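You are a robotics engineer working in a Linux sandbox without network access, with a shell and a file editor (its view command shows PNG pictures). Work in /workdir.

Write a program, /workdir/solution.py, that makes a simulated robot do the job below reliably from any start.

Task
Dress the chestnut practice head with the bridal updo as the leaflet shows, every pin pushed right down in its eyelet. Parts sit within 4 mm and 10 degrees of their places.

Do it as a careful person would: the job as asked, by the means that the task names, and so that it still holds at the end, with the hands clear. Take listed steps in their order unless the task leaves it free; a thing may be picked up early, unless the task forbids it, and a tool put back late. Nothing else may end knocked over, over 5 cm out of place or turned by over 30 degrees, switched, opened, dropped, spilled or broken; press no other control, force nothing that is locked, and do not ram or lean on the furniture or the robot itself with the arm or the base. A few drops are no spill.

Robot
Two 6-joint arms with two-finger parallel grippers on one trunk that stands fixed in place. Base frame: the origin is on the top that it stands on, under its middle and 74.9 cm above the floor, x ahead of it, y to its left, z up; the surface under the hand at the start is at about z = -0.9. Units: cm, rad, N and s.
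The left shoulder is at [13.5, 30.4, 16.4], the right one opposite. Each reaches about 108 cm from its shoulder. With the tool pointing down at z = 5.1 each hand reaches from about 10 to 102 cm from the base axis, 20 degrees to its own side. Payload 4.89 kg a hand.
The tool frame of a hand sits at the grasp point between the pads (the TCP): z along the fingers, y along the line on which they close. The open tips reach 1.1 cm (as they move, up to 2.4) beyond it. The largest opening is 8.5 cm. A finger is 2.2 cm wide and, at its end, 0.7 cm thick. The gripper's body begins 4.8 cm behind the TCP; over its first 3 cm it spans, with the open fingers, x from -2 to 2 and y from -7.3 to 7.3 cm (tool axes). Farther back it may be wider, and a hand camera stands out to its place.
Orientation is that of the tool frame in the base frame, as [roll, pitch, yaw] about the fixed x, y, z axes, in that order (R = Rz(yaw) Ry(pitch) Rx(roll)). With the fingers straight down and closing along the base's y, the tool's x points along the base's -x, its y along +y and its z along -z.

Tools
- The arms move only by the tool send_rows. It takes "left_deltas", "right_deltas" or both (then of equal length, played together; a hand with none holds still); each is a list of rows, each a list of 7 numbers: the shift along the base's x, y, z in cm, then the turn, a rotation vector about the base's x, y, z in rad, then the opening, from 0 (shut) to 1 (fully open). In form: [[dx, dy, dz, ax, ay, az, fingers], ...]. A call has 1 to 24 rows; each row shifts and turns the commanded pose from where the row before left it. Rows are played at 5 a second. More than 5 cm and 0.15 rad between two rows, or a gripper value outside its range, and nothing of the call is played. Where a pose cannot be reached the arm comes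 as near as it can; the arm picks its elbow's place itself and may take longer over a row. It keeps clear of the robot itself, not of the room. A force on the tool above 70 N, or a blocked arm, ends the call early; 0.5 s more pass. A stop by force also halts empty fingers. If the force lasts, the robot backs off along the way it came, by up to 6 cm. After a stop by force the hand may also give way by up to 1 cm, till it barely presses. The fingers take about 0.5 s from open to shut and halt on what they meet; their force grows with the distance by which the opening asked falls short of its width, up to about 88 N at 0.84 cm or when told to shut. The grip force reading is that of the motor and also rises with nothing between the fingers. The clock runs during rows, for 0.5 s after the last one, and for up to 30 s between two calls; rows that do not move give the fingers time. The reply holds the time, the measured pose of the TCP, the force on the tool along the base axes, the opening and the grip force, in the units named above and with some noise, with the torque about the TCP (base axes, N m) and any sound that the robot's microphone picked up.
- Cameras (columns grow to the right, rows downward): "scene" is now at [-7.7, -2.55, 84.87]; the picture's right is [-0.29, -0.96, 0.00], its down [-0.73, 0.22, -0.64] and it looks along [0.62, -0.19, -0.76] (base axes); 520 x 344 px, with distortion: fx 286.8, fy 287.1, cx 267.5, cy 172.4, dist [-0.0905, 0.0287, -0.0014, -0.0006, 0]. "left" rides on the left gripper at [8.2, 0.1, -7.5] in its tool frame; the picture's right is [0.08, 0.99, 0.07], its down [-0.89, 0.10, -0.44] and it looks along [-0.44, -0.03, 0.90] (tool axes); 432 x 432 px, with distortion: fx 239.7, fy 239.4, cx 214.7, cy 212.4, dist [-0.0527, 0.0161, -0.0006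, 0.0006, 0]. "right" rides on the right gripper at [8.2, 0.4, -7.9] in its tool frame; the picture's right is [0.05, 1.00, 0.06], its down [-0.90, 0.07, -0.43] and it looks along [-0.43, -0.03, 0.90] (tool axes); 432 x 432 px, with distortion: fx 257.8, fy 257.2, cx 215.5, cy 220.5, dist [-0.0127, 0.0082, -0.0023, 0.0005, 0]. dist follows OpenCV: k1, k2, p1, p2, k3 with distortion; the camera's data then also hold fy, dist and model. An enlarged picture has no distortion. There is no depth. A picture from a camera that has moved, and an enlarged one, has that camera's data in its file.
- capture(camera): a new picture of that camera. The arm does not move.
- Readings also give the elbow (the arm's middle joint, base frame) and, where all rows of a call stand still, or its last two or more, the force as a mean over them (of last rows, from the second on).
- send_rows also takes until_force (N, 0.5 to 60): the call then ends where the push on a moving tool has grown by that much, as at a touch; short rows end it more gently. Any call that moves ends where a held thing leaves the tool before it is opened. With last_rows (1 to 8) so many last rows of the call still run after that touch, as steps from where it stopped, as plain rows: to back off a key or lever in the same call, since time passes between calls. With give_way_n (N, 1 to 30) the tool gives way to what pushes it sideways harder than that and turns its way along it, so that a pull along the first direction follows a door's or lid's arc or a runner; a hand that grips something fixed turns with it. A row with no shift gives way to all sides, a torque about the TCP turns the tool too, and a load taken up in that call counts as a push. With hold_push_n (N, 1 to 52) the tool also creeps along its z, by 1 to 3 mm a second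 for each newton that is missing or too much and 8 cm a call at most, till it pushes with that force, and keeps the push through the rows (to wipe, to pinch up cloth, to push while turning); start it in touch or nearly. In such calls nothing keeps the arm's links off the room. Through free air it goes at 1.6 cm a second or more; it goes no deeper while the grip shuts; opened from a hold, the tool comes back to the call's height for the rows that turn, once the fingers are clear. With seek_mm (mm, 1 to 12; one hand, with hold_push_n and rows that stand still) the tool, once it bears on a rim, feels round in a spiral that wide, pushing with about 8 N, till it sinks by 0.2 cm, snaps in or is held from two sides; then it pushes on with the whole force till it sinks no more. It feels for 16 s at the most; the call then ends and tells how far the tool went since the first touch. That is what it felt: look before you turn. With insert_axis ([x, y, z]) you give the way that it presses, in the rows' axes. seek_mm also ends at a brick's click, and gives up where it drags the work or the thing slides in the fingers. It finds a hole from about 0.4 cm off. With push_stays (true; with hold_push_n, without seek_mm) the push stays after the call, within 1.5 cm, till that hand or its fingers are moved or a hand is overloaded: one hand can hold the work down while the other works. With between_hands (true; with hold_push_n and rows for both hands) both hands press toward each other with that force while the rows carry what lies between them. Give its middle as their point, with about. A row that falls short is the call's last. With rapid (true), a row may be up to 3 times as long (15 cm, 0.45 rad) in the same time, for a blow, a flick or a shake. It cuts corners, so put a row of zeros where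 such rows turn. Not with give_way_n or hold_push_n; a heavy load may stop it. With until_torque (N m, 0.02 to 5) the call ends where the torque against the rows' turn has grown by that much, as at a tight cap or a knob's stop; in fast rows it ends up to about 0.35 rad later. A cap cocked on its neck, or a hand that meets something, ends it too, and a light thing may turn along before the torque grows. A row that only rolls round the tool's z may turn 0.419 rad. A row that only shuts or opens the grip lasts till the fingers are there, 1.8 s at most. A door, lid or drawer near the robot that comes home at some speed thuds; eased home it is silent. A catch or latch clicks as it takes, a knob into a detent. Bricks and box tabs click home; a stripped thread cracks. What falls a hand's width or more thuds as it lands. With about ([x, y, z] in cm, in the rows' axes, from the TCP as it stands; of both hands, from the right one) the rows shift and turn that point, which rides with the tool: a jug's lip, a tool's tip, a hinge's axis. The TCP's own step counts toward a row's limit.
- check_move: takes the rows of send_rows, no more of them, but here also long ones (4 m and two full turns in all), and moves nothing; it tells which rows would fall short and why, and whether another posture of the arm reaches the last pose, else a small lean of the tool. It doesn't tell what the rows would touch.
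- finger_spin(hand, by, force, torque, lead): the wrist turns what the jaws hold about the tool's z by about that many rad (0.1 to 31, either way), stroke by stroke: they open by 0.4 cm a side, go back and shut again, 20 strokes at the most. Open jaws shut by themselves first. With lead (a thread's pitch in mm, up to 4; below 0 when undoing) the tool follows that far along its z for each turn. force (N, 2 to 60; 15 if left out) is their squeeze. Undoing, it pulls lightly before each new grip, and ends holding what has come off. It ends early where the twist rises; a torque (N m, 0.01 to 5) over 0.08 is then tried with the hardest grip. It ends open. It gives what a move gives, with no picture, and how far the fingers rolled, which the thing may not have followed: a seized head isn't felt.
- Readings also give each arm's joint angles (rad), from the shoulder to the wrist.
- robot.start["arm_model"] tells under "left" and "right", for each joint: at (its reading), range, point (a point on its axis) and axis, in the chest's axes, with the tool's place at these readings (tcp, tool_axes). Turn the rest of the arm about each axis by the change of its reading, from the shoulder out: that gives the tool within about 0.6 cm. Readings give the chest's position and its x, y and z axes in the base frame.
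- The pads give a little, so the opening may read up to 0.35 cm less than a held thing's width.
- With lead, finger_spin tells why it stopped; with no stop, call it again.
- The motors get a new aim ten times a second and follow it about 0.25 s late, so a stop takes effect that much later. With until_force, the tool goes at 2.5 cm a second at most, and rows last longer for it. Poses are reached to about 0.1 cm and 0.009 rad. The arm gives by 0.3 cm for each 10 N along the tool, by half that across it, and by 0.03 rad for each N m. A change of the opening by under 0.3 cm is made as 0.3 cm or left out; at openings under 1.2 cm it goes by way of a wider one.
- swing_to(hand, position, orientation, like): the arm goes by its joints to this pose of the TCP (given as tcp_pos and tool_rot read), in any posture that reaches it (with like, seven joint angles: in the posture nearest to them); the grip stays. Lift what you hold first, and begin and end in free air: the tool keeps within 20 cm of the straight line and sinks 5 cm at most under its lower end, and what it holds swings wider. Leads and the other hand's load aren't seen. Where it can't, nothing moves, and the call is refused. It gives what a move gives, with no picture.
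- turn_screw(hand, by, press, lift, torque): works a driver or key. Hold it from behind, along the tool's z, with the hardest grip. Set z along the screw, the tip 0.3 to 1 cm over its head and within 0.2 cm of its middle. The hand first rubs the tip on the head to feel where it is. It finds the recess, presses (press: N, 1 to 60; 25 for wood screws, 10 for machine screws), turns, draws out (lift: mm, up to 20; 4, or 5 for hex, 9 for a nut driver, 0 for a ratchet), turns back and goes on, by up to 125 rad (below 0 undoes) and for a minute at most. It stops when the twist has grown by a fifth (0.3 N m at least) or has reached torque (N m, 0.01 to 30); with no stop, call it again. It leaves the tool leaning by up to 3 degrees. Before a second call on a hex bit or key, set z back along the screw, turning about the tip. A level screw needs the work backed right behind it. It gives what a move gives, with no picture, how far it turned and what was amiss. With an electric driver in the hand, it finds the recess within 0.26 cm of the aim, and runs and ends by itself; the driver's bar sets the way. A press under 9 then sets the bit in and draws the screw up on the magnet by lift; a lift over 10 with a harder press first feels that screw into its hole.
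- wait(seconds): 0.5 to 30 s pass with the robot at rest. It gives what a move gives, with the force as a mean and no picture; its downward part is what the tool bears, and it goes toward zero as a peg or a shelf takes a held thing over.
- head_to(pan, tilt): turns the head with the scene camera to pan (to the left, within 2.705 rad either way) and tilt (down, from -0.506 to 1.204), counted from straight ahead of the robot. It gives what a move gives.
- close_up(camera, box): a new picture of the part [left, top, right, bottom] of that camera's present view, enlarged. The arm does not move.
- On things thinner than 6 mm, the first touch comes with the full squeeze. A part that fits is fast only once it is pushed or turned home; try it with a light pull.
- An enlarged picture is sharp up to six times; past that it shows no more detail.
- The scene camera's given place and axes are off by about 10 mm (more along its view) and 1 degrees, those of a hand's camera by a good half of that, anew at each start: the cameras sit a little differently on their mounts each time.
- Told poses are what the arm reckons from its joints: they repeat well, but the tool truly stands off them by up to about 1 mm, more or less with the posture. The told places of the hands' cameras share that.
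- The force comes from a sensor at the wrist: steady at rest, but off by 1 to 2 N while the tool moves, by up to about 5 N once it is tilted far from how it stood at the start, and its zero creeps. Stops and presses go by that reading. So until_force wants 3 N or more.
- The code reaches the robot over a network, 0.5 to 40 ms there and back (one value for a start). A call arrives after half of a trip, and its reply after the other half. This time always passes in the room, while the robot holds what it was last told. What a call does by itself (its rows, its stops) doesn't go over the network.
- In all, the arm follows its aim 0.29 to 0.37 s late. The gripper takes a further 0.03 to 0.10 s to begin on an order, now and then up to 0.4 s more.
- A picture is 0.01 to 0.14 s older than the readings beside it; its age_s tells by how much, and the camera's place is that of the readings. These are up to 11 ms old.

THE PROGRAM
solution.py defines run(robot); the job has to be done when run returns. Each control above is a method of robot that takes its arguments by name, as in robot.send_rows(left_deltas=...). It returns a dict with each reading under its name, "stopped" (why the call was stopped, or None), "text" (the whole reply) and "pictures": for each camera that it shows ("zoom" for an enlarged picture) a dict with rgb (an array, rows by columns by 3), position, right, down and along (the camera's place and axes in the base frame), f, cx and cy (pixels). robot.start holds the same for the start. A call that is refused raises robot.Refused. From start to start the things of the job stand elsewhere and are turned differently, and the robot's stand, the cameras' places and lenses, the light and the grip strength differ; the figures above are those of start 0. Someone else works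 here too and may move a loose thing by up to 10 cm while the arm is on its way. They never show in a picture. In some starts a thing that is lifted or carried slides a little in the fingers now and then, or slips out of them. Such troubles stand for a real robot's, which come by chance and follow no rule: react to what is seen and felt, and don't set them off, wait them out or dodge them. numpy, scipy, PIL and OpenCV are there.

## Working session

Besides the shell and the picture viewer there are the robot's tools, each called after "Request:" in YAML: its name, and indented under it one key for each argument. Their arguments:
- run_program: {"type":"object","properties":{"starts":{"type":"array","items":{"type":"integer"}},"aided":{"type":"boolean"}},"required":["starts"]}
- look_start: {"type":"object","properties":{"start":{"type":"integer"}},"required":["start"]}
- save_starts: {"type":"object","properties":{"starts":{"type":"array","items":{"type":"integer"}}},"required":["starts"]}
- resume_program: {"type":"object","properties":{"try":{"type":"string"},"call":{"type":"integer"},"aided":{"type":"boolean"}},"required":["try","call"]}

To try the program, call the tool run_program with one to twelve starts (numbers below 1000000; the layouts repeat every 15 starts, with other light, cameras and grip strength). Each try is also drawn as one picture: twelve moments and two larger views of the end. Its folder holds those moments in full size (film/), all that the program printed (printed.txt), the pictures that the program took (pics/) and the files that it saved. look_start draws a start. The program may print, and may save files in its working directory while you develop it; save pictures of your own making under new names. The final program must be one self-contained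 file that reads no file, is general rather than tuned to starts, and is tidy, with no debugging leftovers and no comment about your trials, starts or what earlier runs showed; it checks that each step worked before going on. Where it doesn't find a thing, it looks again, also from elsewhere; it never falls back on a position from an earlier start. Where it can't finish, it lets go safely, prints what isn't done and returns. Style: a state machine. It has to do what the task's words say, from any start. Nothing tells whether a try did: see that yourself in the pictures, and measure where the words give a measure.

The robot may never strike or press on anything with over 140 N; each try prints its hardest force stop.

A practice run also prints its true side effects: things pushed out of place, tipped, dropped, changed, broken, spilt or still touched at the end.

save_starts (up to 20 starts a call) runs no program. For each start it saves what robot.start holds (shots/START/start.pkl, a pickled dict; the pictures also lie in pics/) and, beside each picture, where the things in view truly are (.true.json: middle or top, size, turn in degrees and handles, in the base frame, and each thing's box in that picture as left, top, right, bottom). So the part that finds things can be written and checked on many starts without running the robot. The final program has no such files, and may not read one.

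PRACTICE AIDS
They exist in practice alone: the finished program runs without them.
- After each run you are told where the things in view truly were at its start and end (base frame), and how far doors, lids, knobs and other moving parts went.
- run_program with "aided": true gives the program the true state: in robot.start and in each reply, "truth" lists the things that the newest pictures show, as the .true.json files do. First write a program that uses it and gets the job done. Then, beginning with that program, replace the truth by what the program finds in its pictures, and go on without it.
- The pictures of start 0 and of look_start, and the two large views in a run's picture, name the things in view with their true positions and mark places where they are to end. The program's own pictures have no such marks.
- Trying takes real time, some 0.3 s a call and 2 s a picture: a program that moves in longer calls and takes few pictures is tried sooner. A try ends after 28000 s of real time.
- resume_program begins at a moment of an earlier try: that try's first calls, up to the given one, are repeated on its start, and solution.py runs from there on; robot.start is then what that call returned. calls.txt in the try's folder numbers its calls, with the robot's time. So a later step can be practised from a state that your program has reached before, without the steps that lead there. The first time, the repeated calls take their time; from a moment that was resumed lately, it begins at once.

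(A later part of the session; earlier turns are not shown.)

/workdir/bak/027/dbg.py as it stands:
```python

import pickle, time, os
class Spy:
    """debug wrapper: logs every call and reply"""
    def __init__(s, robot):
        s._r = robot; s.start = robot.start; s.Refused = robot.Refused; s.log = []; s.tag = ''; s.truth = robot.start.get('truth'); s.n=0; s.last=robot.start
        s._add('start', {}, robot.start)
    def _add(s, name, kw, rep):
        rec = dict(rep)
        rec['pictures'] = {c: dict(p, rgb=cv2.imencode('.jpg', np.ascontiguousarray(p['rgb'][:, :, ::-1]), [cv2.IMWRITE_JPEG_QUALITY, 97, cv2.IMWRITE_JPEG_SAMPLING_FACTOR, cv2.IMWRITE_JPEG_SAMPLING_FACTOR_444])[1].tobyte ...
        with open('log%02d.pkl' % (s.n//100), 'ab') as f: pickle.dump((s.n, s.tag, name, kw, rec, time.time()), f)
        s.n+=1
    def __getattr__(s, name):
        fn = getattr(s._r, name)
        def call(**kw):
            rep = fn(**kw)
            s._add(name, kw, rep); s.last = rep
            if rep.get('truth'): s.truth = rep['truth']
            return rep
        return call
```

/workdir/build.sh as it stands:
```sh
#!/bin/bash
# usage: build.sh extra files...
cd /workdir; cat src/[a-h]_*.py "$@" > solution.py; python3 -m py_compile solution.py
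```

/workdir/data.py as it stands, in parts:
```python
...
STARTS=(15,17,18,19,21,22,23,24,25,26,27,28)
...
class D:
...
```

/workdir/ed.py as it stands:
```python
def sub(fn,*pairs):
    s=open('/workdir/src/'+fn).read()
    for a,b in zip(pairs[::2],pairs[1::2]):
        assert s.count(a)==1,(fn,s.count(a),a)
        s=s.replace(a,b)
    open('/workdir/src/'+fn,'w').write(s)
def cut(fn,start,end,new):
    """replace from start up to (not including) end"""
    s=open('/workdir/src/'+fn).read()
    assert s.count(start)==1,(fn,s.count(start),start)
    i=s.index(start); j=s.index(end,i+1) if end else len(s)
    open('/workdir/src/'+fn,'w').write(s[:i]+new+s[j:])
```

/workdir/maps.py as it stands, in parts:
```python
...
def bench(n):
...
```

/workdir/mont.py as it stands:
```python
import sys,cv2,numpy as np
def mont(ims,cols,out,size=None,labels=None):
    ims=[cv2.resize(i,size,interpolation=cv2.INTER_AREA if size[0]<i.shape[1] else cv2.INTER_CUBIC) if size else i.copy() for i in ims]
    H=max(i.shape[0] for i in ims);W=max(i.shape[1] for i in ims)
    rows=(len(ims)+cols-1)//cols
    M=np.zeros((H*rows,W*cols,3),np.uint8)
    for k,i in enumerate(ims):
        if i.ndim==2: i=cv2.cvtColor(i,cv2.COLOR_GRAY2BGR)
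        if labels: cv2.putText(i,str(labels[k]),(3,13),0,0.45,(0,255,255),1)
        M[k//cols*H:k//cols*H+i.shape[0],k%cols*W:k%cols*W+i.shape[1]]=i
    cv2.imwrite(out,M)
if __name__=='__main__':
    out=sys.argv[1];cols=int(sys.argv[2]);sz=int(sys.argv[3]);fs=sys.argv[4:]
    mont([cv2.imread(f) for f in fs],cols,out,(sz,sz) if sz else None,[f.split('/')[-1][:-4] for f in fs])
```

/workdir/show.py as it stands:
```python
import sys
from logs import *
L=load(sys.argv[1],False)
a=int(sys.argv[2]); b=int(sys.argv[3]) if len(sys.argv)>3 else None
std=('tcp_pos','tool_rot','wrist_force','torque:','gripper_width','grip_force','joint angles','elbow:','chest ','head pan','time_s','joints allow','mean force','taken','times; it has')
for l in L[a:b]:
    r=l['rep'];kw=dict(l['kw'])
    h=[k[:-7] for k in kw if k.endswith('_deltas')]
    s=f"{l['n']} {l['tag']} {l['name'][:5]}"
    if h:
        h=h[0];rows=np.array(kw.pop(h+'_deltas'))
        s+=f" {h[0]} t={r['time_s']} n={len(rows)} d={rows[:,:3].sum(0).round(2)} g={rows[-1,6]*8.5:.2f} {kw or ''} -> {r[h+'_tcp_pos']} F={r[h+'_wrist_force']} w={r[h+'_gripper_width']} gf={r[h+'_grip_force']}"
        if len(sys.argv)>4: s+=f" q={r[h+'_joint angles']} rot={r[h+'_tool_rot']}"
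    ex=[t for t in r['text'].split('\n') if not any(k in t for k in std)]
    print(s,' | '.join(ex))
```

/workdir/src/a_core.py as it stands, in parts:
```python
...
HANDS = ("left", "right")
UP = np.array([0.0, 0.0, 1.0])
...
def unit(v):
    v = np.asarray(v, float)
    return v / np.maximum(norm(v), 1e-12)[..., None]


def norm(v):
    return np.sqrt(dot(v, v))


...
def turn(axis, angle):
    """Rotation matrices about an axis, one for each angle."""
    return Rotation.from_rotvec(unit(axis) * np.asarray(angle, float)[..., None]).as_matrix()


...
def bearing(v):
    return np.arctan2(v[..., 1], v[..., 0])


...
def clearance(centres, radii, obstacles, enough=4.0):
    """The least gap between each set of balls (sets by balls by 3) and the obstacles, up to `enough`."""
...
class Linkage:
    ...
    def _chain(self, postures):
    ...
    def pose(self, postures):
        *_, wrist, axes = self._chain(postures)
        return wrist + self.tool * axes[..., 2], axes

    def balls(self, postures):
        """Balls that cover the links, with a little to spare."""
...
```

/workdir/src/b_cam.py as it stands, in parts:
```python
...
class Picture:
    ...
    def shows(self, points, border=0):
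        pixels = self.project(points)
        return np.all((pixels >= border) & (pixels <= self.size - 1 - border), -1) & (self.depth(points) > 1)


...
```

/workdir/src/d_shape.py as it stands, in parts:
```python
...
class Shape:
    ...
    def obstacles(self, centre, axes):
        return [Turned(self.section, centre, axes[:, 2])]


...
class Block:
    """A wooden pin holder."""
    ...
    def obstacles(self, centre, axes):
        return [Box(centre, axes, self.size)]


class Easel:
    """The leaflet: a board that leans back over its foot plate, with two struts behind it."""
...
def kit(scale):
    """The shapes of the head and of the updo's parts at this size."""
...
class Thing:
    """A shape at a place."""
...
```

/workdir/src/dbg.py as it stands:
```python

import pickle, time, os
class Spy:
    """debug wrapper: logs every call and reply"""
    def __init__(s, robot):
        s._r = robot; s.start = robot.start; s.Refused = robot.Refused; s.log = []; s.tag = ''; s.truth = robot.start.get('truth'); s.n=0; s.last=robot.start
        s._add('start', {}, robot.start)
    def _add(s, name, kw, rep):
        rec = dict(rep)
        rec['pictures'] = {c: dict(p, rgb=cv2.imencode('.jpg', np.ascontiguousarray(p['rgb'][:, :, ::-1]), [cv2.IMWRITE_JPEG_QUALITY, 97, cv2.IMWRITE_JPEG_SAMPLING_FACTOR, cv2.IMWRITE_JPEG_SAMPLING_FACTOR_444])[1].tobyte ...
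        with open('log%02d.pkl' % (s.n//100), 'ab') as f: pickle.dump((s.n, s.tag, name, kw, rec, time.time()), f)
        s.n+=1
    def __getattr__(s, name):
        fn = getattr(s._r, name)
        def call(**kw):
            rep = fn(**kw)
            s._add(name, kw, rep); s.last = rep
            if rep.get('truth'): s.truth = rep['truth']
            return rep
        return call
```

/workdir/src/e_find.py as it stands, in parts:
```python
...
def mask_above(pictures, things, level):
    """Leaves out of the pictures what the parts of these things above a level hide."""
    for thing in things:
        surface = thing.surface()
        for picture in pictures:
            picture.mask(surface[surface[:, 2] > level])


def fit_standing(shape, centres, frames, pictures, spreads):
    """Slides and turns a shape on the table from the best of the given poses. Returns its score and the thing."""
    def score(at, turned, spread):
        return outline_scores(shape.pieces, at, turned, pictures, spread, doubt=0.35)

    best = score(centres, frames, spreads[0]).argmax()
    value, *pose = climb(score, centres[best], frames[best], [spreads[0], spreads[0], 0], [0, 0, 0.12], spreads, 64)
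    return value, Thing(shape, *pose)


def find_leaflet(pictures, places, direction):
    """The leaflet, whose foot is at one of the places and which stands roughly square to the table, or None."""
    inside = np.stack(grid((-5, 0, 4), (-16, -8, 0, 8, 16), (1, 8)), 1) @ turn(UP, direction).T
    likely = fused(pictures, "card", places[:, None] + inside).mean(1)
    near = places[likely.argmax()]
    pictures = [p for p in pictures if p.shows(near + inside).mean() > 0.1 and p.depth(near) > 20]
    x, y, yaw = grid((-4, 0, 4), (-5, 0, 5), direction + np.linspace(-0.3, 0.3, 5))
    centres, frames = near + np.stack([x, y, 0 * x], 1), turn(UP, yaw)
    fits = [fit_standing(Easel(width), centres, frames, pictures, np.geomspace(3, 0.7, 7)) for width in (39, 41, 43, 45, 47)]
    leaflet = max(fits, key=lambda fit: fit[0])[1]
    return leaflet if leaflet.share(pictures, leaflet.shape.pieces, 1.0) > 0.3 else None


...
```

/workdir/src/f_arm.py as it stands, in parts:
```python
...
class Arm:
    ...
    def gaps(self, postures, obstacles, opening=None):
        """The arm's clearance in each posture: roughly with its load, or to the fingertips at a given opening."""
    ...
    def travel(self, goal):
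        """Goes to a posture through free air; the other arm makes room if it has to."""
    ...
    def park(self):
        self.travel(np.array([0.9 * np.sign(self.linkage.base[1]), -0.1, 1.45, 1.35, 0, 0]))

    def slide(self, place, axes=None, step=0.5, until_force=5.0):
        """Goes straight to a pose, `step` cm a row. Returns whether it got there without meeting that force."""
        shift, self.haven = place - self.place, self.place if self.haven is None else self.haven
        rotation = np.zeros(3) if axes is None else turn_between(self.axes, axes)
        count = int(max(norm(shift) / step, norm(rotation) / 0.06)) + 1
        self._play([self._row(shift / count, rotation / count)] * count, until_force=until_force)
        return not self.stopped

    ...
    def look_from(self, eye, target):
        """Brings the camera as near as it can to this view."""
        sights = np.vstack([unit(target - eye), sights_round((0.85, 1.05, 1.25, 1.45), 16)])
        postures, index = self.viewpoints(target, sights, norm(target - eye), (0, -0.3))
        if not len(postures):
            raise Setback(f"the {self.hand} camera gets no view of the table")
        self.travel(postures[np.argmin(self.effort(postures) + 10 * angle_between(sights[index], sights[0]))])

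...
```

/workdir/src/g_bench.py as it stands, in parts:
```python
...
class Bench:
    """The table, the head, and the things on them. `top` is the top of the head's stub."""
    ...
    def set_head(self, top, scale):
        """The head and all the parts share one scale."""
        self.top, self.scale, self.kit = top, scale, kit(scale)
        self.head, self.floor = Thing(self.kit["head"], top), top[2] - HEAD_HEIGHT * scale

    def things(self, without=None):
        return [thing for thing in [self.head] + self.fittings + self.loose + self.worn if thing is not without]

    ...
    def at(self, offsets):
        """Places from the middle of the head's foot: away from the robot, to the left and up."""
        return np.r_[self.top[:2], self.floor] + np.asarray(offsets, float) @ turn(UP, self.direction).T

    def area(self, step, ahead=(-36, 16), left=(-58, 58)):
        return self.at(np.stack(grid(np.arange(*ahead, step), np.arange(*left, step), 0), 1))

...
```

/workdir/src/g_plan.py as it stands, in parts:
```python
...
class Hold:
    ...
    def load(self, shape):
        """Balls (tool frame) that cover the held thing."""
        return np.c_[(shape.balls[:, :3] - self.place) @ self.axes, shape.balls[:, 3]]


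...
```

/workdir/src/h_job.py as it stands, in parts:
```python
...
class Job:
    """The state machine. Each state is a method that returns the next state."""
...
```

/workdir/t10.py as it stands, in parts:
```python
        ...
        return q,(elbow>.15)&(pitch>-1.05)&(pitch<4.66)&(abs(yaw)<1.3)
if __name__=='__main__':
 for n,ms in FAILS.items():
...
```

```bash
cd /workdir; cat > t11.py <<'E'
from maps import *
np.set_printoptions(precision=2,suppress=True,linewidth=200)
for n in STARTS:
    b,_=bench(n); t=[t for t in pickle.load(open(f'runs/022_start{n}/things.pkl','rb')) if 'leaf' in t['name']]; l=b.fittings[0]
    print(n,t and {k:v for k,v in t[0].items() if k not in('name','tilt')},l.centre,l.shape.width,round(np.degrees(bearing(l.axes[:,0])),1),'top %.1f'%(l.centre[2]+.632*l.shape.width))
E
python t11.py; python show.py runs/027_start22 828 836 q | cut -c1-420
```

```text
15 {'centre': [39.7, -44.1, 12.5], 'size': [42.4, 19.5, 26.8], 'yaw': 75.0, 'foot_top_z': [-0.9, 25.9]} [ 39.73 -43.96  -0.89] 43 -14.7 top 26.3
17 [] [ 45.79 -28.84  -0.83] 39 11.7 top 23.8
18 [] [ 44.49 -35.04  -0.27] 41 -11.5 top 25.6
19 [] [ 53.54 -23.98  -0.42] 43 1.4 top 26.8
21 [] [ 46.88 -27.17  -0.54] 43 6.5 top 26.6
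22 [] [ 47.1  -25.79  -0.12] 43 14.9 top 27.1
23 [] [ 46.96 -19.23  -0.76] 39 25.6 top 23.9
24 [] [ 49.37 -23.79  -0.4 ] 41 8.3 top 25.5
25 [] [ 46.34 -25.12  -0.28] 45 11.7 top 28.2
26 [] [ 51.76 -33.27  -0.26] 45 6.4 top 28.2
27 [] [ 42.04 -36.65  -0.08] 41 4.3 top 25.8
28 {'centre': [44.3, -32.1, 13.1], 'size': [43.0, 19.7, 27.2], 'yaw': 95.0, 'foot_top_z': [-0.5, 26.7]} [ 44.46 -31.87  -0.39] 43 4.4 top 26.8
828 147 pick send_ r t=1321.0 n=2 d=[0. 0. 0.] g=3.98  -> [86.36, -5.45, 8.11] F=[1.2, 0.1, 1.1] w=4.02 gf=0.1 q=[0.18, 1.07, 0.0, 0.646, 1.696, 1.227, 0.052] rot=[2.798, -0.039, -3.011] 
829 147 pick close 
830 147 pick send_ r t=1324.2 n=8 d=[-0.21  1.36 -3.75] g=3.98 {'until_force': 5.0} -> [85.97, -4.4, 6.54] F=[1.7, 0.2, 0.0] w=4.02 gf=0.1 q=[0.195, 1.075, 0.0, 0.679, 1.745, 1.239, 0.082] rot=[2.812, -0.035, -3.023] the right upper arm leant on something, up to 62 N | hardest press of base, trunk or arm so far: 56 N | stops so far: 1 | stopped in row 8 (right hand): the arm was blocked (upper arm on something outsid
831 148 recover send_ r t=1325.2 n=2 d=[0. 0. 0.] g=3.98  -> [85.97, -4.4, 6.59] F=[1.5, 0.7, 0.0] w=4.02 gf=0.0 q=[0.195, 1.075, 0.0, 0.677, 1.744, 1.239, 0.082] rot=[2.812, -0.035, -3.023] the right upper arm leant on something, up to 6 N | hardest press of base, trunk or arm so far: 56 N | stops so far: 1
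832 148 recover send_ r t=1326.7 n=4 d=[ 0.39 -1.05  1.52] g=3.98 {'until_force': 15} -> [86.35, -5.43, 8.07] F=[1.0, 0.2, 0.2] w=4.02 gf=0.0 q=[0.183, 1.066, 0.0, 0.654, 1.707, 1.239, 0.068] rot=[2.812, -0.035, -3.023] the right upper arm leant on something, up to 8 N | hardest press of base, trunk or arm so far: 56 N | stops so far: 1
833 149 survey send_ r t=1327.9 n=1 d=[0. 0. 0.] g=8.50  -> [86.34, -5.43, 8.06] F=[0.8, 0.6, 0.1] w=8.46 gf=0.0 q=[0.183, 1.066, 0.0, 0.654, 1.707, 1.239, 0.068] rot=[2.812, -0.035, -3.023] hardest press of base, trunk or arm so far: 56 N | stops so far: 1
834 149 survey send_ l t=1331.5 n=15 d=[-32.29  38.69  13.19] g=8.50  -> [43.86, 68.13, 43.09] F=[-0.2, -1.7, 0.0] w=8.5 gf=0.1 q=[-0.899, -0.101, 0.0, 1.45, 1.353, 1.571, 0.0] rot=[-3.142, 0.002, -2.243] hardest press of base, trunk or arm so far: 56 N | stops so far: 1
835 149 survey send_ r t=1336.4 n=21 d=[ -4.8  -13.5   30.72] g=8.50  -> [81.54, -18.96, 38.74] F=[1.7, 0.4, 0.6] w=8.46 gf=0.0 q=[0.0, 0.784, 0.0, 0.401, 1.15, 1.159, 2.36] rot=[-2.817, -0.26, 0.731] hardest press of base, trunk or arm so far: 56 N | stops so far: 1
```

Request:
save_starts:
  starts: [15,17,18,19,20,21,22,23,24,25,26,27,28,29,31]

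```text
shots/15: start.pkl, pics/000_scene.true.json, pics/000_right.true.json, pics/000_left.true.json
shots/17: start.pkl, pics/000_scene.true.json, pics/000_right.true.json, pics/000_left.true.json
shots/18: start.pkl, pics/000_scene.true.json, pics/000_right.true.json, pics/000_left.true.json
shots/19: start.pkl, pics/000_scene.true.json, pics/000_right.true.json, pics/000_left.true.json
start 20: the simulator could not run this start; take another
shots/21: start.pkl, pics/000_scene.true.json, pics/000_right.true.json, pics/000_left.true.json
shots/22: start.pkl, pics/000_scene.true.json, pics/000_right.true.json, pics/000_left.true.json
shots/23: start.pkl, pics/000_scene.true.json, pics/000_right.true.json, pics/000_left.true.json
shots/24: start.pkl, pics/000_scene.true.json, pics/000_right.true.json, pics/000_left.true.json
shots/25: start.pkl, pics/000_scene.true.json, pics/000_right.true.json, pics/000_left.true.json
shots/26: start.pkl, pics/000_scene.true.json, pics/000_right.true.json, pics/000_left.true.json
shots/27: start.pkl, pics/000_scene.true.json, pics/000_right.true.json, pics/000_left.true.json
shots/28: start.pkl, pics/000_scene.true.json, pics/000_right.true.json, pics/000_left.true.json
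shots/29: start.pkl, pics/000_scene.true.json, pics/000_right.true.json, pics/000_left.true.json
shots/31: start.pkl, pics/000_scene.true.json, pics/000_right.true.json, pics/000_left.true.json
```

```bash
cd /workdir; python - <<'E'
s=open('t11.py').read()
s=s.replace("""t=T[n]=[t for x in load(f'runs/022_start{n}',False) for t in (x['rep'].get('truth') or []) if 'leaf' in t['name']][0]""",
"""J=[json.load(open(f)) for f in glob.glob(f'shots/{n}/pics/*.true.json')]; t=[t for j in J for t in (j['things'] if isinstance(j,dict) else j) if 'leaf' in t['name']]
    if not t: print(n,'none'); continue
    t=T[n]=t[0]""").replace('T={}','T={};import json,glob')
open('t11.py','w').write(s)
E
python t11.py
```

```text
15 42.4 43 [1.   0.46 0.63] [-0.03 -0.19  0.39 -0.08  0.45  0.39] tilt 0
17 none
18 none
19 41.8 43 [1.   0.46 0.63] [-0.43 -1.14  0.74  0.01  0.08  0.74] tilt 0
21 42.7 43 [1.   0.46 0.63] [-0.11 -0.1   0.25  0.2   0.24  0.25] tilt 0
22 none
23 39.3 39 [1.   0.46 0.63] [-0.12  0.19 -0.15  0.28  0.05 -0.15] tilt 0
24 none
25 none
26 43.9 45 [1.   0.46 0.63] [ 0.15 -0.65  0.63 -0.28  0.41  0.63] tilt 0
27 none
28 noneTraceback (most recent call last):
  File "/workdir/t11.py", line 13, in <module>
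    t=T[22]; W=t['size'][0]; tr=Thing(Easel(W),[*t['centre'][:2],t['foot_top_z'][0]],turn(UP,np.radians(t['yaw']-90)))
      ~^^^^
KeyError: 22
```

```bash
cd /workdir && cat > src/x.py <<'E'
def offline_job(robot, n):
    np.set_printoptions(precision=3, suppress=True, linewidth=200)
    run=f'/workdir/runs/022_start{n}'
    c={h:pickle.load(open(f'{run}/{h}.pkl','rb')) for h in HANDS}; things=pickle.load(open(run+'/things.pkl','rb'))
    top=(c['left'][0]+c['right'][0])/2; scale=[t for t in things if 'ring' in t['name']][0]['size'][0]/14.5
    job=Job(Spy(robot)); b=job.bench=Bench(top*[1,1,0],c['left'][2]); b.set_head(top,scale)
    T=[Thing(Block(s) if nm=='holder' else Easel(s) if nm=='leaflet' else b.kit[nm],c,a) for nm,c,a,s in pickle.load(open(f'/workdir/tmp/stock{n}.pkl','rb'))]
    b.unseen=[]; b.fittings=[t for t in T if t.name in('holder','leaflet')]; b.loose=T[len(b.fittings):]
    for a in job.arms: a.fix=c[a.hand][1]
    return job
def which(robot):
    import glob
    for f in glob.glob('/workdir/shots/*/start.pkl'):
        s=pickle.load(open(f,'rb'))
        if norm(np.array(s['pictures']['scene']['position'])-robot.start['pictures']['scene']['position'])<.02 and abs(s['pictures']['left']['f']-robot.start['pictures']['left']['f'])<.01: return int(f.split('/')[3])
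def run(robot):
    n=which(robot); job=offline_job(robot,n); b=job.bench; arm=job.arms[1]; R=job.robot
    for a in job.arms: a.park()
    R.head_to(pan=-0.4,tilt=0.85); R.capture(camera='scene'); t=[t for t in R.truth if 'leaf' in t['name']][0]
    b.fittings[0]=leaf=Thing(Easel(t['size'][0]),[*t['centre'][:2],t['foot_top_z'][0]],turn(UP,np.radians(t['yaw']-90)))
    out=[]
    for swing,elbow in ((0.25,.5),(0.25,.8),(0.25,1.1),(0.2,1.5),(0.1,1.9),(-.1,.6),(-.1,1.05),(-.1,1.5)):
        sh=np.arange(0.2,1.5,0.005); Q=np.stack([swing+0*sh,sh,elbow+0*sh,np.minimum(sh+elbow+1.3,3.35),0*sh,0*sh],1)
        L,r=arm.linkage.balls(Q); g=clearance(L,r,leaf.obstacles()); k=np.argmax(g<0.8)
        go=arm.gaps(Q,b.obstacles(leaf))
        if go[k+10]<0.5 or not k: print('skip',swing,elbow); continue
        arm.travel(Q[k-8]); 
        for i in range(k,k+30):
            if go[i]<0: print('other'); break
            p,A=arm.linkage.pose(Q[i]); arm.slide(p,A)
            if 'leant' in R.last['text'] or arm.stopped:
                print(arm.posture[:3],'gap %.2f'%clearance(arm.linkage.balls(arm.posture[None])[0],r,leaf.obstacles())[0],'ball',(clearance(L[i][:,None],np.zeros(1),leaf.obstacles(),20)-r).argmin(),[l for l in R.last['text'].split('\n') if 'leant' in l]); out.append(arm.posture); break
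        arm.slide(*arm.linkage.pose(Q[k-10]))
    pickle.dump((t,out),open('touch.pkl','wb'))
E
./build.sh src/dbg.py src/dbg2.py src/x.py
```

```text
(no output)
```

Request:
run_program:
  starts: [19,22]
  aided: true

```text
start 19: the program crashed; ended at 9 s after 4 calls; force stops 0; side effects: none; picture: runs/031_start19/film.png
truly, at the start (base frame, cm): hair bun middle [73.4, -16.9, 1.3], turned 151.0 degrees; plait ring middle [58.7, 24.8, 0.7], turned 122.0 degrees; pin curl middle [91.2, 3.8, 1.8], turned 128.0 degrees; pin curl middle [96.3, 1.1, 1.8], turned -83.0 degrees; pin curl middle [85.2, -0.1, 1.8], turned -159.0 degrees; pin curl middle [79.7, -30.1, 1.8], turned -47.0 degrees; pin curl middle [91.4, -4.2, 1.8], turned -156.0 degrees; pearl pin middle [86.6, 42.6, 2.9], turned 119.0 degrees; blossom pin middle [82.4, 40.3, 2.7], turned 64.0 degrees; blossom pin middle [78.5, 42.3, 2.7], turned -174.0 degrees; pearl pin middle [81.9, 50.8, 2.9], turned 177.0 degrees; blossom pin middle [77.8, 48.5, 2.7], turned 158.0 degrees; pearl pin middle [79.6, 55.0, 2.9], turned 18.0 degrees; blossom pin middle [72.9, 52.5, 2.7], turned 134.0 degrees; rose pin middle [82.7, -20.8, 0.5], turned -165.0 degrees; leaflet middle [53.6, -23.4, 12.8], turned 92.0 degrees
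truly, at the end (base frame, cm): hair bun middle [73.4, -16.9, 1.3], turned 151.0 degrees; plait ring middle [58.7, 24.8, 0.7], turned 122.0 degrees; pin curl middle [91.2, 3.8, 1.8], turned 128.0 degrees; pin curl middle [96.3, 1.1, 1.8], turned -83.0 degrees; pin curl middle [85.2, -0.1, 1.8], turned -159.0 degrees; pin curl middle [79.7, -30.1, 1.8], turned -47.0 degrees; pin curl middle [91.4, -4.2, 1.8], turned -156.0 degrees; pearl pin middle [86.6, 42.6, 2.9], turned 119.0 degrees; blossom pin middle [82.4, 40.3, 2.7], turned 64.0 degrees; blossom pin middle [78.5, 42.3, 2.7], turned -174.0 degrees; pearl pin middle [81.9, 50.8, 2.9], turned 177.0 degrees; blossom pin middle [77.8, 48.5, 2.7], turned 158.0 degrees; pearl pin middle [79.6, 55.0, 2.9], turned 18.0 degrees; blossom pin middle [72.9, 52.5, 2.7], turned 134.0 degrees; rose pin middle [82.7, -20.8, 0.5], turned -165.0 degrees
Traceback (most recent call last):
  File "solution.py", line 2142, in run
    R.head_to(pan=-0.4,tilt=0.85); R.capture(camera='scene'); t=[t for t in R.truth if 'leaf' in t['name']][0]
                                                                ~~~~~~~~~~~~~~~~~~~~~~~~~~~~~~~~~~~~~~~~~~~^^^
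IndexError: list index out of range

start 22: the program crashed; ended at 8 s after 4 calls; force stops 0; side effects: none; picture: runs/031_start22/film.png
truly, at the start (base frame, cm): hair bun middle [66.2, -14.4, 1.4], turned 7.0 degrees; plait ring middle [62.1, 30.3, 0.9], turned 97.0 degrees; pin curl middle [84.2, -5.1, 1.8], turned 5.0 degrees; pin curl middle [84.6, 1.5, 1.8], turned 47.0 degrees; pin curl middle [80.1, -25.4, 1.8], turned -147.0 degrees; pin curl middle [87.0, -40.8, 1.8], turned 149.0 degrees; pin curl middle [67.0, 1.0, 1.8], turned -5.0 degrees; pearl pin middle [85.1, 36.1, 2.9], turned -55.0 degrees; blossom pin middle [81.9, 33.0, 2.7], turned 21.0 degrees; pearl pin middle [82.0, 39.3, 2.9], turned -7.0 degrees; blossom pin middle [78.8, 36.2, 2.7], turned 70.0 degrees; pearl pin middle [78.8, 42.5, 2.9], turned 137.0 degrees; blossom pin middle [75.7, 39.3, 2.7], turned 148.0 degrees; pearl pin middle [75.7, 45.6, 2.9], turned -46.0 degrees; blossom pin middle [60.5, 57.6, 0.4], turned -129.0 degrees; rose pin middle [83.6, -3.2, 0.6], turned -79.0 degrees
truly, at the end (base frame, cm): hair bun middle [66.2, -14.4, 1.4], turned 7.0 degrees; plait ring middle [62.1, 30.3, 0.9], turned 97.0 degrees; pin curl middle [84.2, -5.1, 1.8], turned 5.0 degrees; pin curl middle [84.6, 1.5, 1.8], turned 47.0 degrees; pin curl middle [80.1, -25.4, 1.8], turned -147.0 degrees; pin curl middle [87.0, -40.8, 1.8], turned 149.0 degrees; pin curl middle [67.0, 1.0, 1.8], turned -5.0 degrees; pearl pin middle [85.1, 36.1, 2.9], turned -55.0 degrees; blossom pin middle [81.9, 33.0, 2.7], turned 21.0 degrees; pearl pin middle [82.0, 39.3, 2.9], turned -7.0 degrees; blossom pin middle [78.8, 36.2, 2.7], turned 70.0 degrees; pearl pin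 middle [78.8, 42.5, 2.9], turned 137.0 degrees; blossom pin middle [75.7, 39.3, 2.7], turned 148.0 degrees; pearl pin middle [75.7, 45.6, 2.9], turned -46.0 degrees; blossom pin middle [60.5, 57.6, 0.4], turned -129.0 degrees; rose pin middle [83.6, -3.2, 0.6], turned -79.0 degrees
Traceback (most recent call last):
  File "solution.py", line 2142, in run
    R.head_to(pan=-0.4,tilt=0.85); R.capture(camera='scene'); t=[t for t in R.truth if 'leaf' in t['name']][0]
                                                                ~~~~~~~~~~~~~~~~~~~~~~~~~~~~~~~~~~~~~~~~~~~^^^
IndexError: list index out of range
```

```bash
cd /workdir && python - <<'E'
from ed import *
sub('x.py',"R.head_to(pan=-0.4,tilt=0.85); R.capture(camera='scene'); t=","job.arms[0].look_from(b.at((-5,-5,50)),b.fittings[0].centre+12*UP); R.capture(camera='left'); T=R.truth; job.arms[0].park(); t=","for t in R.truth if","for t in T if")
E
./build.sh src/dbg.py src/dbg2.py src/x.py
```

```text
(no output)
```

Request:
run_program:
  starts: [19,22]
  aided: true

```text
start 19: the program crashed; ended at 16 s after 5 calls; force stops 0; side effects: none; picture: runs/032_start19/film.png
truly, at the start (base frame, cm): hair bun middle [73.4, -16.9, 1.3], turned 151.0 degrees; plait ring middle [58.7, 24.8, 0.7], turned 122.0 degrees; pin curl middle [91.2, 3.8, 1.8], turned 128.0 degrees; pin curl middle [96.3, 1.1, 1.8], turned -83.0 degrees; pin curl middle [85.2, -0.1, 1.8], turned -159.0 degrees; pin curl middle [79.7, -30.1, 1.8], turned -47.0 degrees; pin curl middle [91.4, -4.2, 1.8], turned -156.0 degrees; pearl pin middle [86.6, 42.6, 2.9], turned 119.0 degrees; blossom pin middle [82.4, 40.3, 2.7], turned 64.0 degrees; blossom pin middle [78.5, 42.3, 2.7], turned -174.0 degrees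; pearl pin middle [81.9, 50.8, 2.9], turned 177.0 degrees; blossom pin middle [77.8, 48.5, 2.7], turned 158.0 degrees; pearl pin middle [79.6, 55.0, 2.9], turned 18.0 degrees; blossom pin middle [72.9, 52.5, 2.7], turned 134.0 degrees; rose pin middle [82.7, -20.8, 0.5], turned -165.0 degrees; leaflet middle [53.6, -23.4, 12.8], turned 92.0 degrees
truly, at the end (base frame, cm): hair bun middle [73.4, -16.9, 1.3], turned 151.0 degrees; plait ring middle [58.7, 24.8, 0.7], turned 122.0 degrees; pin curl middle [91.2, 3.8, 1.8], turned 128.0 degrees; pin curl middle [96.3, 1.1, 1.8], turned -83.0 degrees; pin curl middle [85.2, -0.1, 1.8], turned -159.0 degrees; pin curl middle [79.7, -30.1, 1.8], turned -47.0 degrees; pin curl middle [91.4, -4.2, 1.8], turned -156.0 degrees; rose pin middle [82.7, -20.8, 0.5], turned -165.0 degrees
Traceback (most recent call last):
  File "solution.py", line 2142, in run
    job.arms[0].look_from(b.at((-5,-5,50)),b.fittings[0].centre+12*UP); R.capture(camera='left'); T=R.truth; job.arms[0].park(); t=[t for t in T if 'leaf' in t['name']][0]
                                                                                                                                   ~~~~~~~~~~~~~~~~~~~~~~~~~~~~~~~~~~~~~^^^
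IndexError: list index out of range

start 22: the program crashed; ended at 15 s after 5 calls; force stops 0; side effects: none; picture: runs/032_start22/film.png
truly, at the start (base frame, cm): hair bun middle [66.2, -14.4, 1.4], turned 7.0 degrees; plait ring middle [62.1, 30.3, 0.9], turned 97.0 degrees; pin curl middle [84.2, -5.1, 1.8], turned 5.0 degrees; pin curl middle [84.6, 1.5, 1.8], turned 47.0 degrees; pin curl middle [80.1, -25.4, 1.8], turned -147.0 degrees; pin curl middle [87.0, -40.8, 1.8], turned 149.0 degrees; pin curl middle [67.0, 1.0, 1.8], turned -5.0 degrees; pearl pin middle [85.1, 36.1, 2.9], turned -55.0 degrees; blossom pin middle [81.9, 33.0, 2.7], turned 21.0 degrees; pearl pin middle [82.0, 39.3, 2.9], turned -7.0 degrees; blossom pin middle [78.8, 36.2, 2.7], turned 70.0 degrees; pearl pin middle [78.8, 42.5, 2.9], turned 137.0 degrees; blossom pin middle [75.7, 39.3, 2.7], turned 148.0 degrees; pearl pin middle [75.7, 45.6, 2.9], turned -46.0 degrees; blossom pin middle [60.5, 57.6, 0.4], turned -129.0 degrees; rose pin middle [83.6, -3.2, 0.6], turned -79.0 degrees
truly, at the end (base frame, cm): hair bun middle [66.2, -14.4, 1.4], turned 7.0 degrees; plait ring middle [62.1, 30.3, 0.9], turned 97.0 degrees; pin curl middle [84.2, -5.1, 1.8], turned 5.0 degrees; pin curl middle [84.6, 1.5, 1.8], turned 47.0 degrees; pin curl middle [80.1, -25.4, 1.8], turned -147.0 degrees; pin curl middle [87.0, -40.8, 1.8], turned 149.0 degrees; pin curl middle [67.0, 1.0, 1.8], turned -5.0 degrees; rose pin middle [83.6, -3.2, 0.6], turned -79.0 degrees
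Traceback (most recent call last):
  File "solution.py", line 2142, in run
    job.arms[0].look_from(b.at((-5,-5,50)),b.fittings[0].centre+12*UP); R.capture(camera='left'); T=R.truth; job.arms[0].park(); t=[t for t in T if 'leaf' in t['name']][0]
                                                                                                                                   ~~~~~~~~~~~~~~~~~~~~~~~~~~~~~~~~~~~~~^^^
IndexError: list index out of range
```

```bash
cd /workdir && cat > e1.py <<'E'
from ed import *
sub('e_find.py','''    leaflet = max(fits, key=lambda fit: fit[0])[1]
''','''    rough = max(fits, key=lambda fit: fit[0])[1]
    fits = [fit_standing(Easel(rough.shape.width + more), rough.centre[None], rough.axes[None], pictures, np.geomspace(0.7, 0.2, 8))
            for more in np.arange(-2, 1.3, 0.4)]
    leaflet = max(fits, key=lambda fit: fit[0])[1]
''','[0, 0, 0.12], spreads, 64)','[0, 0, min(0.12, 0.06 * spreads[0] ** 2)], spreads, 64)')
E
python e1.py; cat > t12.py <<'E'
from data import *
from multiprocessing import Pool
np.set_printoptions(precision=2,suppress=True,linewidth=200); cv2.setNumThreads(1)
T=pickle.load(open('tmp/leaf.pkl','rb')); T[28]={'centre': [44.3, -32.1, 13.1], 'size': [43.0, 19.7, 27.2], 'yaw': 95.0, 'foot_top_z': [-0.5, 26.7]}
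e=lambda l:l.centre+np.array([[-.124,-.5,.632],[-.124,.5,.632]])*l.shape.width@l.axes.T
def one(n):
    d=D(n); b=Bench(d.top*[1,1,0],d.yaw); b.set_head(d.top,d.scale); mask_above(d.survey,[b.head],4); t0=time.time()
    l=find_leaflet(d.survey,b.area(2,(-44,-20),(-46,-16)),b.direction); o=f'{n} {time.time()-t0:.1f}s {l.shape.width:.1f}'
    if n in T:
        t=T[n]; W=t['size'][0]; tr=Thing(Easel(W),[*t['centre'][:2],t['foot_top_z'][0]],turn(UP,np.radians(t['yaw']-90))); o+=f' true {W} {(e(l)-e(tr)).ravel()}'
    o+=f' top edge in {[round(p.shows(np.linspace(*e(l),10)).mean(),1) for p in d.survey if p.shows(np.linspace(*e(l),10)).any()]}'.replace('np.float64','')
    S=pickle.load(open(f'tmp/stock{n}.pkl','rb')); S[0]=('leaflet',l.centre,l.axes,l.shape.width); pickle.dump(S,open(f'tmp/stock{n}.pkl','wb'))
    return o
if __name__=='__main__':
    for o in Pool(2).imap(one,STARTS): print(o)
E
python t12.py
```

```text
15 1.3s 42.6 true 42.4 [-0.11  0.16  0.13  0.08  0.32  0.13] top edge in [(0.3)]
17 1.1s 40.2 top edge in []
18 1.1s 41.4 top edge in [(0.2)]
19 1.2s 41.8 true 41.8 [-0.33  0.15 -0.02  0.13  0.17 -0.02] top edge in [(0.4), (0.3)]
21 0.8s 43.0 true 42.7 [-0.41 -0.12  0.25 -0.07  0.23  0.25] top edge in []
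22 1.2s 43.8 top edge in []
23 1.2s 39.4 true 39.3 [-0.21 -0.1   0.1  -0.21  0.02  0.1 ] top edge in []
24 1.2s 40.2 top edge in [(0.2)]
25 0.9s 45.8 top edge in []
26 1.2s 44.2 true 43.9 [ 0.11 -0.15  0.13 -0.09  0.13  0.13] top edge in [(0.1)]
27 0.9s 40.6 top edge in [(0.1)]
28 1.3s 43.0 true 43.0 [-0.09 -0.02  0.11  0.06 -0.01  0.11] top edge in []
```

```bash
cd /workdir && python - <<'E'
from ed import *
cut('x.py',"    job.arms[0].look_from(b.at","    out=[]","    leaf=b.fittings[0]; t=None\n")
E
./build.sh src/dbg.py src/dbg2.py src/x.py
```

```text
(no output)
```

Request:
run_program:
  starts: [19,22]
  aided: true

```text
start 19: the program ran to its end; ended at 185 s after 138 calls; force stops 0; side effects: none; picture: runs/033_start19/film.png
truly, at the start (base frame, cm): hair bun middle [73.4, -16.9, 1.3], turned 151.0 degrees; plait ring middle [58.7, 24.8, 0.7], turned 122.0 degrees; pin curl middle [91.2, 3.8, 1.8], turned 128.0 degrees; pin curl middle [96.3, 1.1, 1.8], turned -83.0 degrees; pin curl middle [85.2, -0.1, 1.8], turned -159.0 degrees; pin curl middle [79.7, -30.1, 1.8], turned -47.0 degrees; pin curl middle [91.4, -4.2, 1.8], turned -156.0 degrees; pearl pin middle [86.6, 42.6, 2.9], turned 119.0 degrees; blossom pin middle [82.4, 40.3, 2.7], turned 64.0 degrees; blossom pin middle [78.5, 42.3, 2.7], turned -174.0 degrees; pearl pin middle [81.9, 50.8, 2.9], turned 177.0 degrees; blossom pin middle [77.8, 48.5, 2.7], turned 158.0 degrees; pearl pin middle [79.6, 55.0, 2.9], turned 18.0 degrees; blossom pin middle [72.9, 52.5, 2.7], turned 134.0 degrees; rose pin middle [82.7, -20.8, 0.5], turned -165.0 degrees; leaflet middle [53.6, -23.4, 12.8], turned 92.0 degrees
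truly, at the end (base frame, cm): hair bun middle [73.4, -16.9, 1.3], turned 151.0 degrees; plait ring middle [58.7, 24.8, 0.7], turned 122.0 degrees; pin curl middle [91.2, 3.8, 1.8], turned 128.0 degrees; pin curl middle [96.3, 1.1, 1.8], turned -83.0 degrees; pin curl middle [85.2, -0.1, 1.8], turned -159.0 degrees; pin curl middle [79.7, -30.1, 1.8], turned -47.0 degrees; pin curl middle [91.4, -4.2, 1.8], turned -156.0 degrees; pearl pin middle [86.6, 42.6, 2.9], turned 119.0 degrees; blossom pin middle [82.4, 40.3, 2.7], turned 64.0 degrees; blossom pin middle [78.5, 42.3, 2.7], turned -174.0 degrees; pearl pin middle [81.9, 50.8, 2.9], turned 177.0 degrees; blossom pin middle [77.8, 48.5, 2.7], turned 158.0 degrees; pearl pin middle [79.6, 55.0, 2.9], turned 18.0 degrees; blossom pin middle [72.9, 52.5, 2.7], turned 134.0 degrees; rose pin middle [82.7, -20.8, 0.5], turned -165.0 degrees; pin holder middle [91.4, -20.4, 1.3], turned 81.0 degrees
[0.25  1.187 0.496] gap -0.65 ball 14 ['the right forearm leant on something, up to 4 N']
[0.25  1.143 0.803] gap -0.80 ball 15 ['the right forearm leant on something, up to 6 N']
[0.249 1.101 1.104] gap -1.99 ball 15 ['the right forearm leant on something, up to 7 N']
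[0.2   0.898 1.501] gap -1.95 ball 18 ['the right forearm leant on something, up to 4 N']
[0.101 0.352 1.901] gap -2.20 ball 32 ['the right forearm leant on something, up to 15 N']
[-0.098  1.151  0.598] gap 0.59 ball 14 ['the right upper arm leant on something, up to 13 N']
[-0.101  1.111  1.051] gap -1.19 ball 15 ['the right forearm leant on something, up to 5 N']

start 22: the program ran to its end; ended at 134 s after 102 calls; force stops 0; side effects: none; picture: runs/033_start22/film.png
truly, at the start (base frame, cm): hair bun middle [66.2, -14.4, 1.4], turned 7.0 degrees; plait ring middle [62.1, 30.3, 0.9], turned 97.0 degrees; pin curl middle [84.2, -5.1, 1.8], turned 5.0 degrees; pin curl middle [84.6, 1.5, 1.8], turned 47.0 degrees; pin curl middle [80.1, -25.4, 1.8], turned -147.0 degrees; pin curl middle [87.0, -40.8, 1.8], turned 149.0 degrees; pin curl middle [67.0, 1.0, 1.8], turned -5.0 degrees; pearl pin middle [85.1, 36.1, 2.9], turned -55.0 degrees; blossom pin middle [81.9, 33.0, 2.7], turned 21.0 degrees; pearl pin middle [82.0, 39.3, 2.9], turned -7.0 degrees; blossom pin middle [78.8, 36.2, 2.7], turned 70.0 degrees; pearl pin middle [78.8, 42.5, 2.9], turned 137.0 degrees; blossom pin middle [75.7, 39.3, 2.7], turned 148.0 degrees; pearl pin middle [75.7, 45.6, 2.9], turned -46.0 degrees; blossom pin middle [60.5, 57.6, 0.4], turned -129.0 degrees; rose pin middle [83.6, -3.2, 0.6], turned -79.0 degrees
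truly, at the end (base frame, cm): hair bun middle [66.2, -14.4, 1.4], turned 7.0 degrees; plait ring middle [62.1, 30.3, 0.9], turned 97.0 degrees; pin curl middle [84.2, -5.1, 1.8], turned 5.0 degrees; pin curl middle [84.6, 1.5, 1.8], turned 47.0 degrees; pin curl middle [80.1, -25.4, 1.8], turned -147.0 degrees; pin curl middle [67.0, 1.0, 1.8], turned -5.0 degrees; pearl pin middle [85.1, 36.1, 2.9], turned -55.0 degrees; blossom pin middle [81.9, 33.0, 2.7], turned 21.0 degrees; pearl pin middle [82.0, 39.3, 2.9], turned -7.0 degrees; blossom pin middle [78.8, 36.2, 2.7], turned 70.0 degrees; pearl pin middle [78.8, 42.5, 2.9], turned 137.0 degrees; blossom pin middle [75.7, 39.3, 2.7], turned 148.0 degrees; pearl pin middle [75.7, 45.6, 2.9], turned -46.0 degrees; blossom pin middle [60.5, 57.6, 0.4], turned -129.0 degrees; rose pin middle [83.6, -3.2, 0.6], turned -79.0 degrees; pin holder middle [86.7, -21.4, 1.4], turned -95.0 degrees
[0.252 1.082 0.5  ] gap -0.57 ball 7 ['the right upper arm leant on something, up to 5 N']
[0.251 1.085 0.801] gap -0.69 ball 7 ['the right upper arm leant on something, up to 8 N']
[0.251 1.086 1.1  ] gap -0.72 ball 7 ['the right upper arm leant on something, up to 10 N']
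skip 0.2 1.5
[0.099 0.424 1.903] gap 0.51 ball 23 ['the right forearm leant on something, up to 6 N']
[-0.101  1.066  0.599] gap -1.61 ball 7 ['the right upper arm leant on something, up to 9 N']
[-0.099  1.07   1.05 ] gap -1.74 ball 7 ['the right upper arm leant on something, up to 12 N']
other
```

```bash
cd /workdir && cat > t11.py <<'E'
from maps import *
np.set_printoptions(precision=2,suppress=True,linewidth=200)
C=[]
for n in (19,22):
    b,arms=bench(n); l=b.fittings[0]; k=arms[1].linkage
    E=np.linspace(*(l.centre+np.array([[-.124,-.5,.632],[-.124,.5,.632]])*l.shape.width@l.axes.T),400)
    for q,w in zip(pickle.load(open(f'runs/033_start{n}/touch.pkl','rb'))[1],'fffffuf' if n==19 else 'uuufuu'):
        side,middle,end,link,wrist,axes=k._chain(q); C.append((w,E,side,k.base,middle,end))
        for nm,a,c,ss in (('u',k.base,middle,(7.5,14,20)),('f',middle,end,(-5,1,7))):
            u=unit(c-a); d=E-a; X=np.c_[d@u,d@side,d@np.cross(side,u)]
            if nm==w: print(n,q[:3],w,[(s,np.interp(s,X[:,1],X[:,0]).round(1).item(),np.interp(s,X[:,1],X[:,2]).round(1).item()) for s in ss],'side range %.1f %.1f'%(X[0,1],X[-1,1]))
E
python t11.py
```

```text
19 [0.25 1.19 0.5 ] f [(-5, 4.0, 5.9), (1, 5.4, 5.7), (7, 6.7, 5.6)] side range -12.8 27.9
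19 [0.25 1.14 0.8 ] f [(-5, 6.7, 6.0), (1, 8.0, 5.5), (7, 9.3, 5.0)] side range -12.9 27.9
19 [0.25 1.1  1.1 ] f [(-5, 9.6, 4.9), (1, 10.7, 4.1), (7, 11.8, 3.3)] side range -12.8 27.9
19 [0.2 0.9 1.5] f [(-5, 18.7, 4.6), (1, 19.5, 3.8), (7, 20.2, 3.0)] side range -10.8 30.4
19 [0.1  0.35 1.9 ] f [(-5, 40.7, 6.0), (1, 41.1, 5.7), (7, 41.4, 5.4)] side range -6.6 35.1
19 [-0.1   1.15  0.6 ] u [(7.5, 42.4, 8.4), (14, 41.7, 8.1), (20, 41.0, 7.8)] side range 1.9 43.4
19 [-0.1   1.11  1.05] f [(-5, 9.1, 5.0), (1, 9.1, 5.0), (7, 8.6, 5.4)] side range 2.0 43.5
22 [0.25 1.08 0.5 ] u [(7.5, 38.6, 7.9), (14, 38.6, 7.9), (20, 38.6, 7.9)] side range -16.6 27.2
22 [0.25 1.08 0.8 ] u [(7.5, 38.7, 7.8), (14, 38.6, 7.8), (20, 38.6, 7.8)] side range -16.6 27.2
22 [0.25 1.09 1.1 ] u [(7.5, 38.7, 7.8), (14, 38.6, 7.8), (20, 38.6, 7.7)] side range -16.6 27.2
22 [0.1  0.42 1.9 ] f [(-5, 34.7, 5.2), (1, 34.0, 5.8), (7, 33.3, 6.5)] side range -10.7 32.6
22 [-0.1   1.07  0.6 ] u [(7.5, 38.4, 8.4), (14, 36.2, 7.3), (20, 34.2, 6.2)] side range -2.5 38.5
22 [-0.1   1.07  1.05] u [(7.5, 38.4, 8.3), (14, 36.2, 7.1), (20, 34.3, 6.1)] side range -2.6 38.5
```

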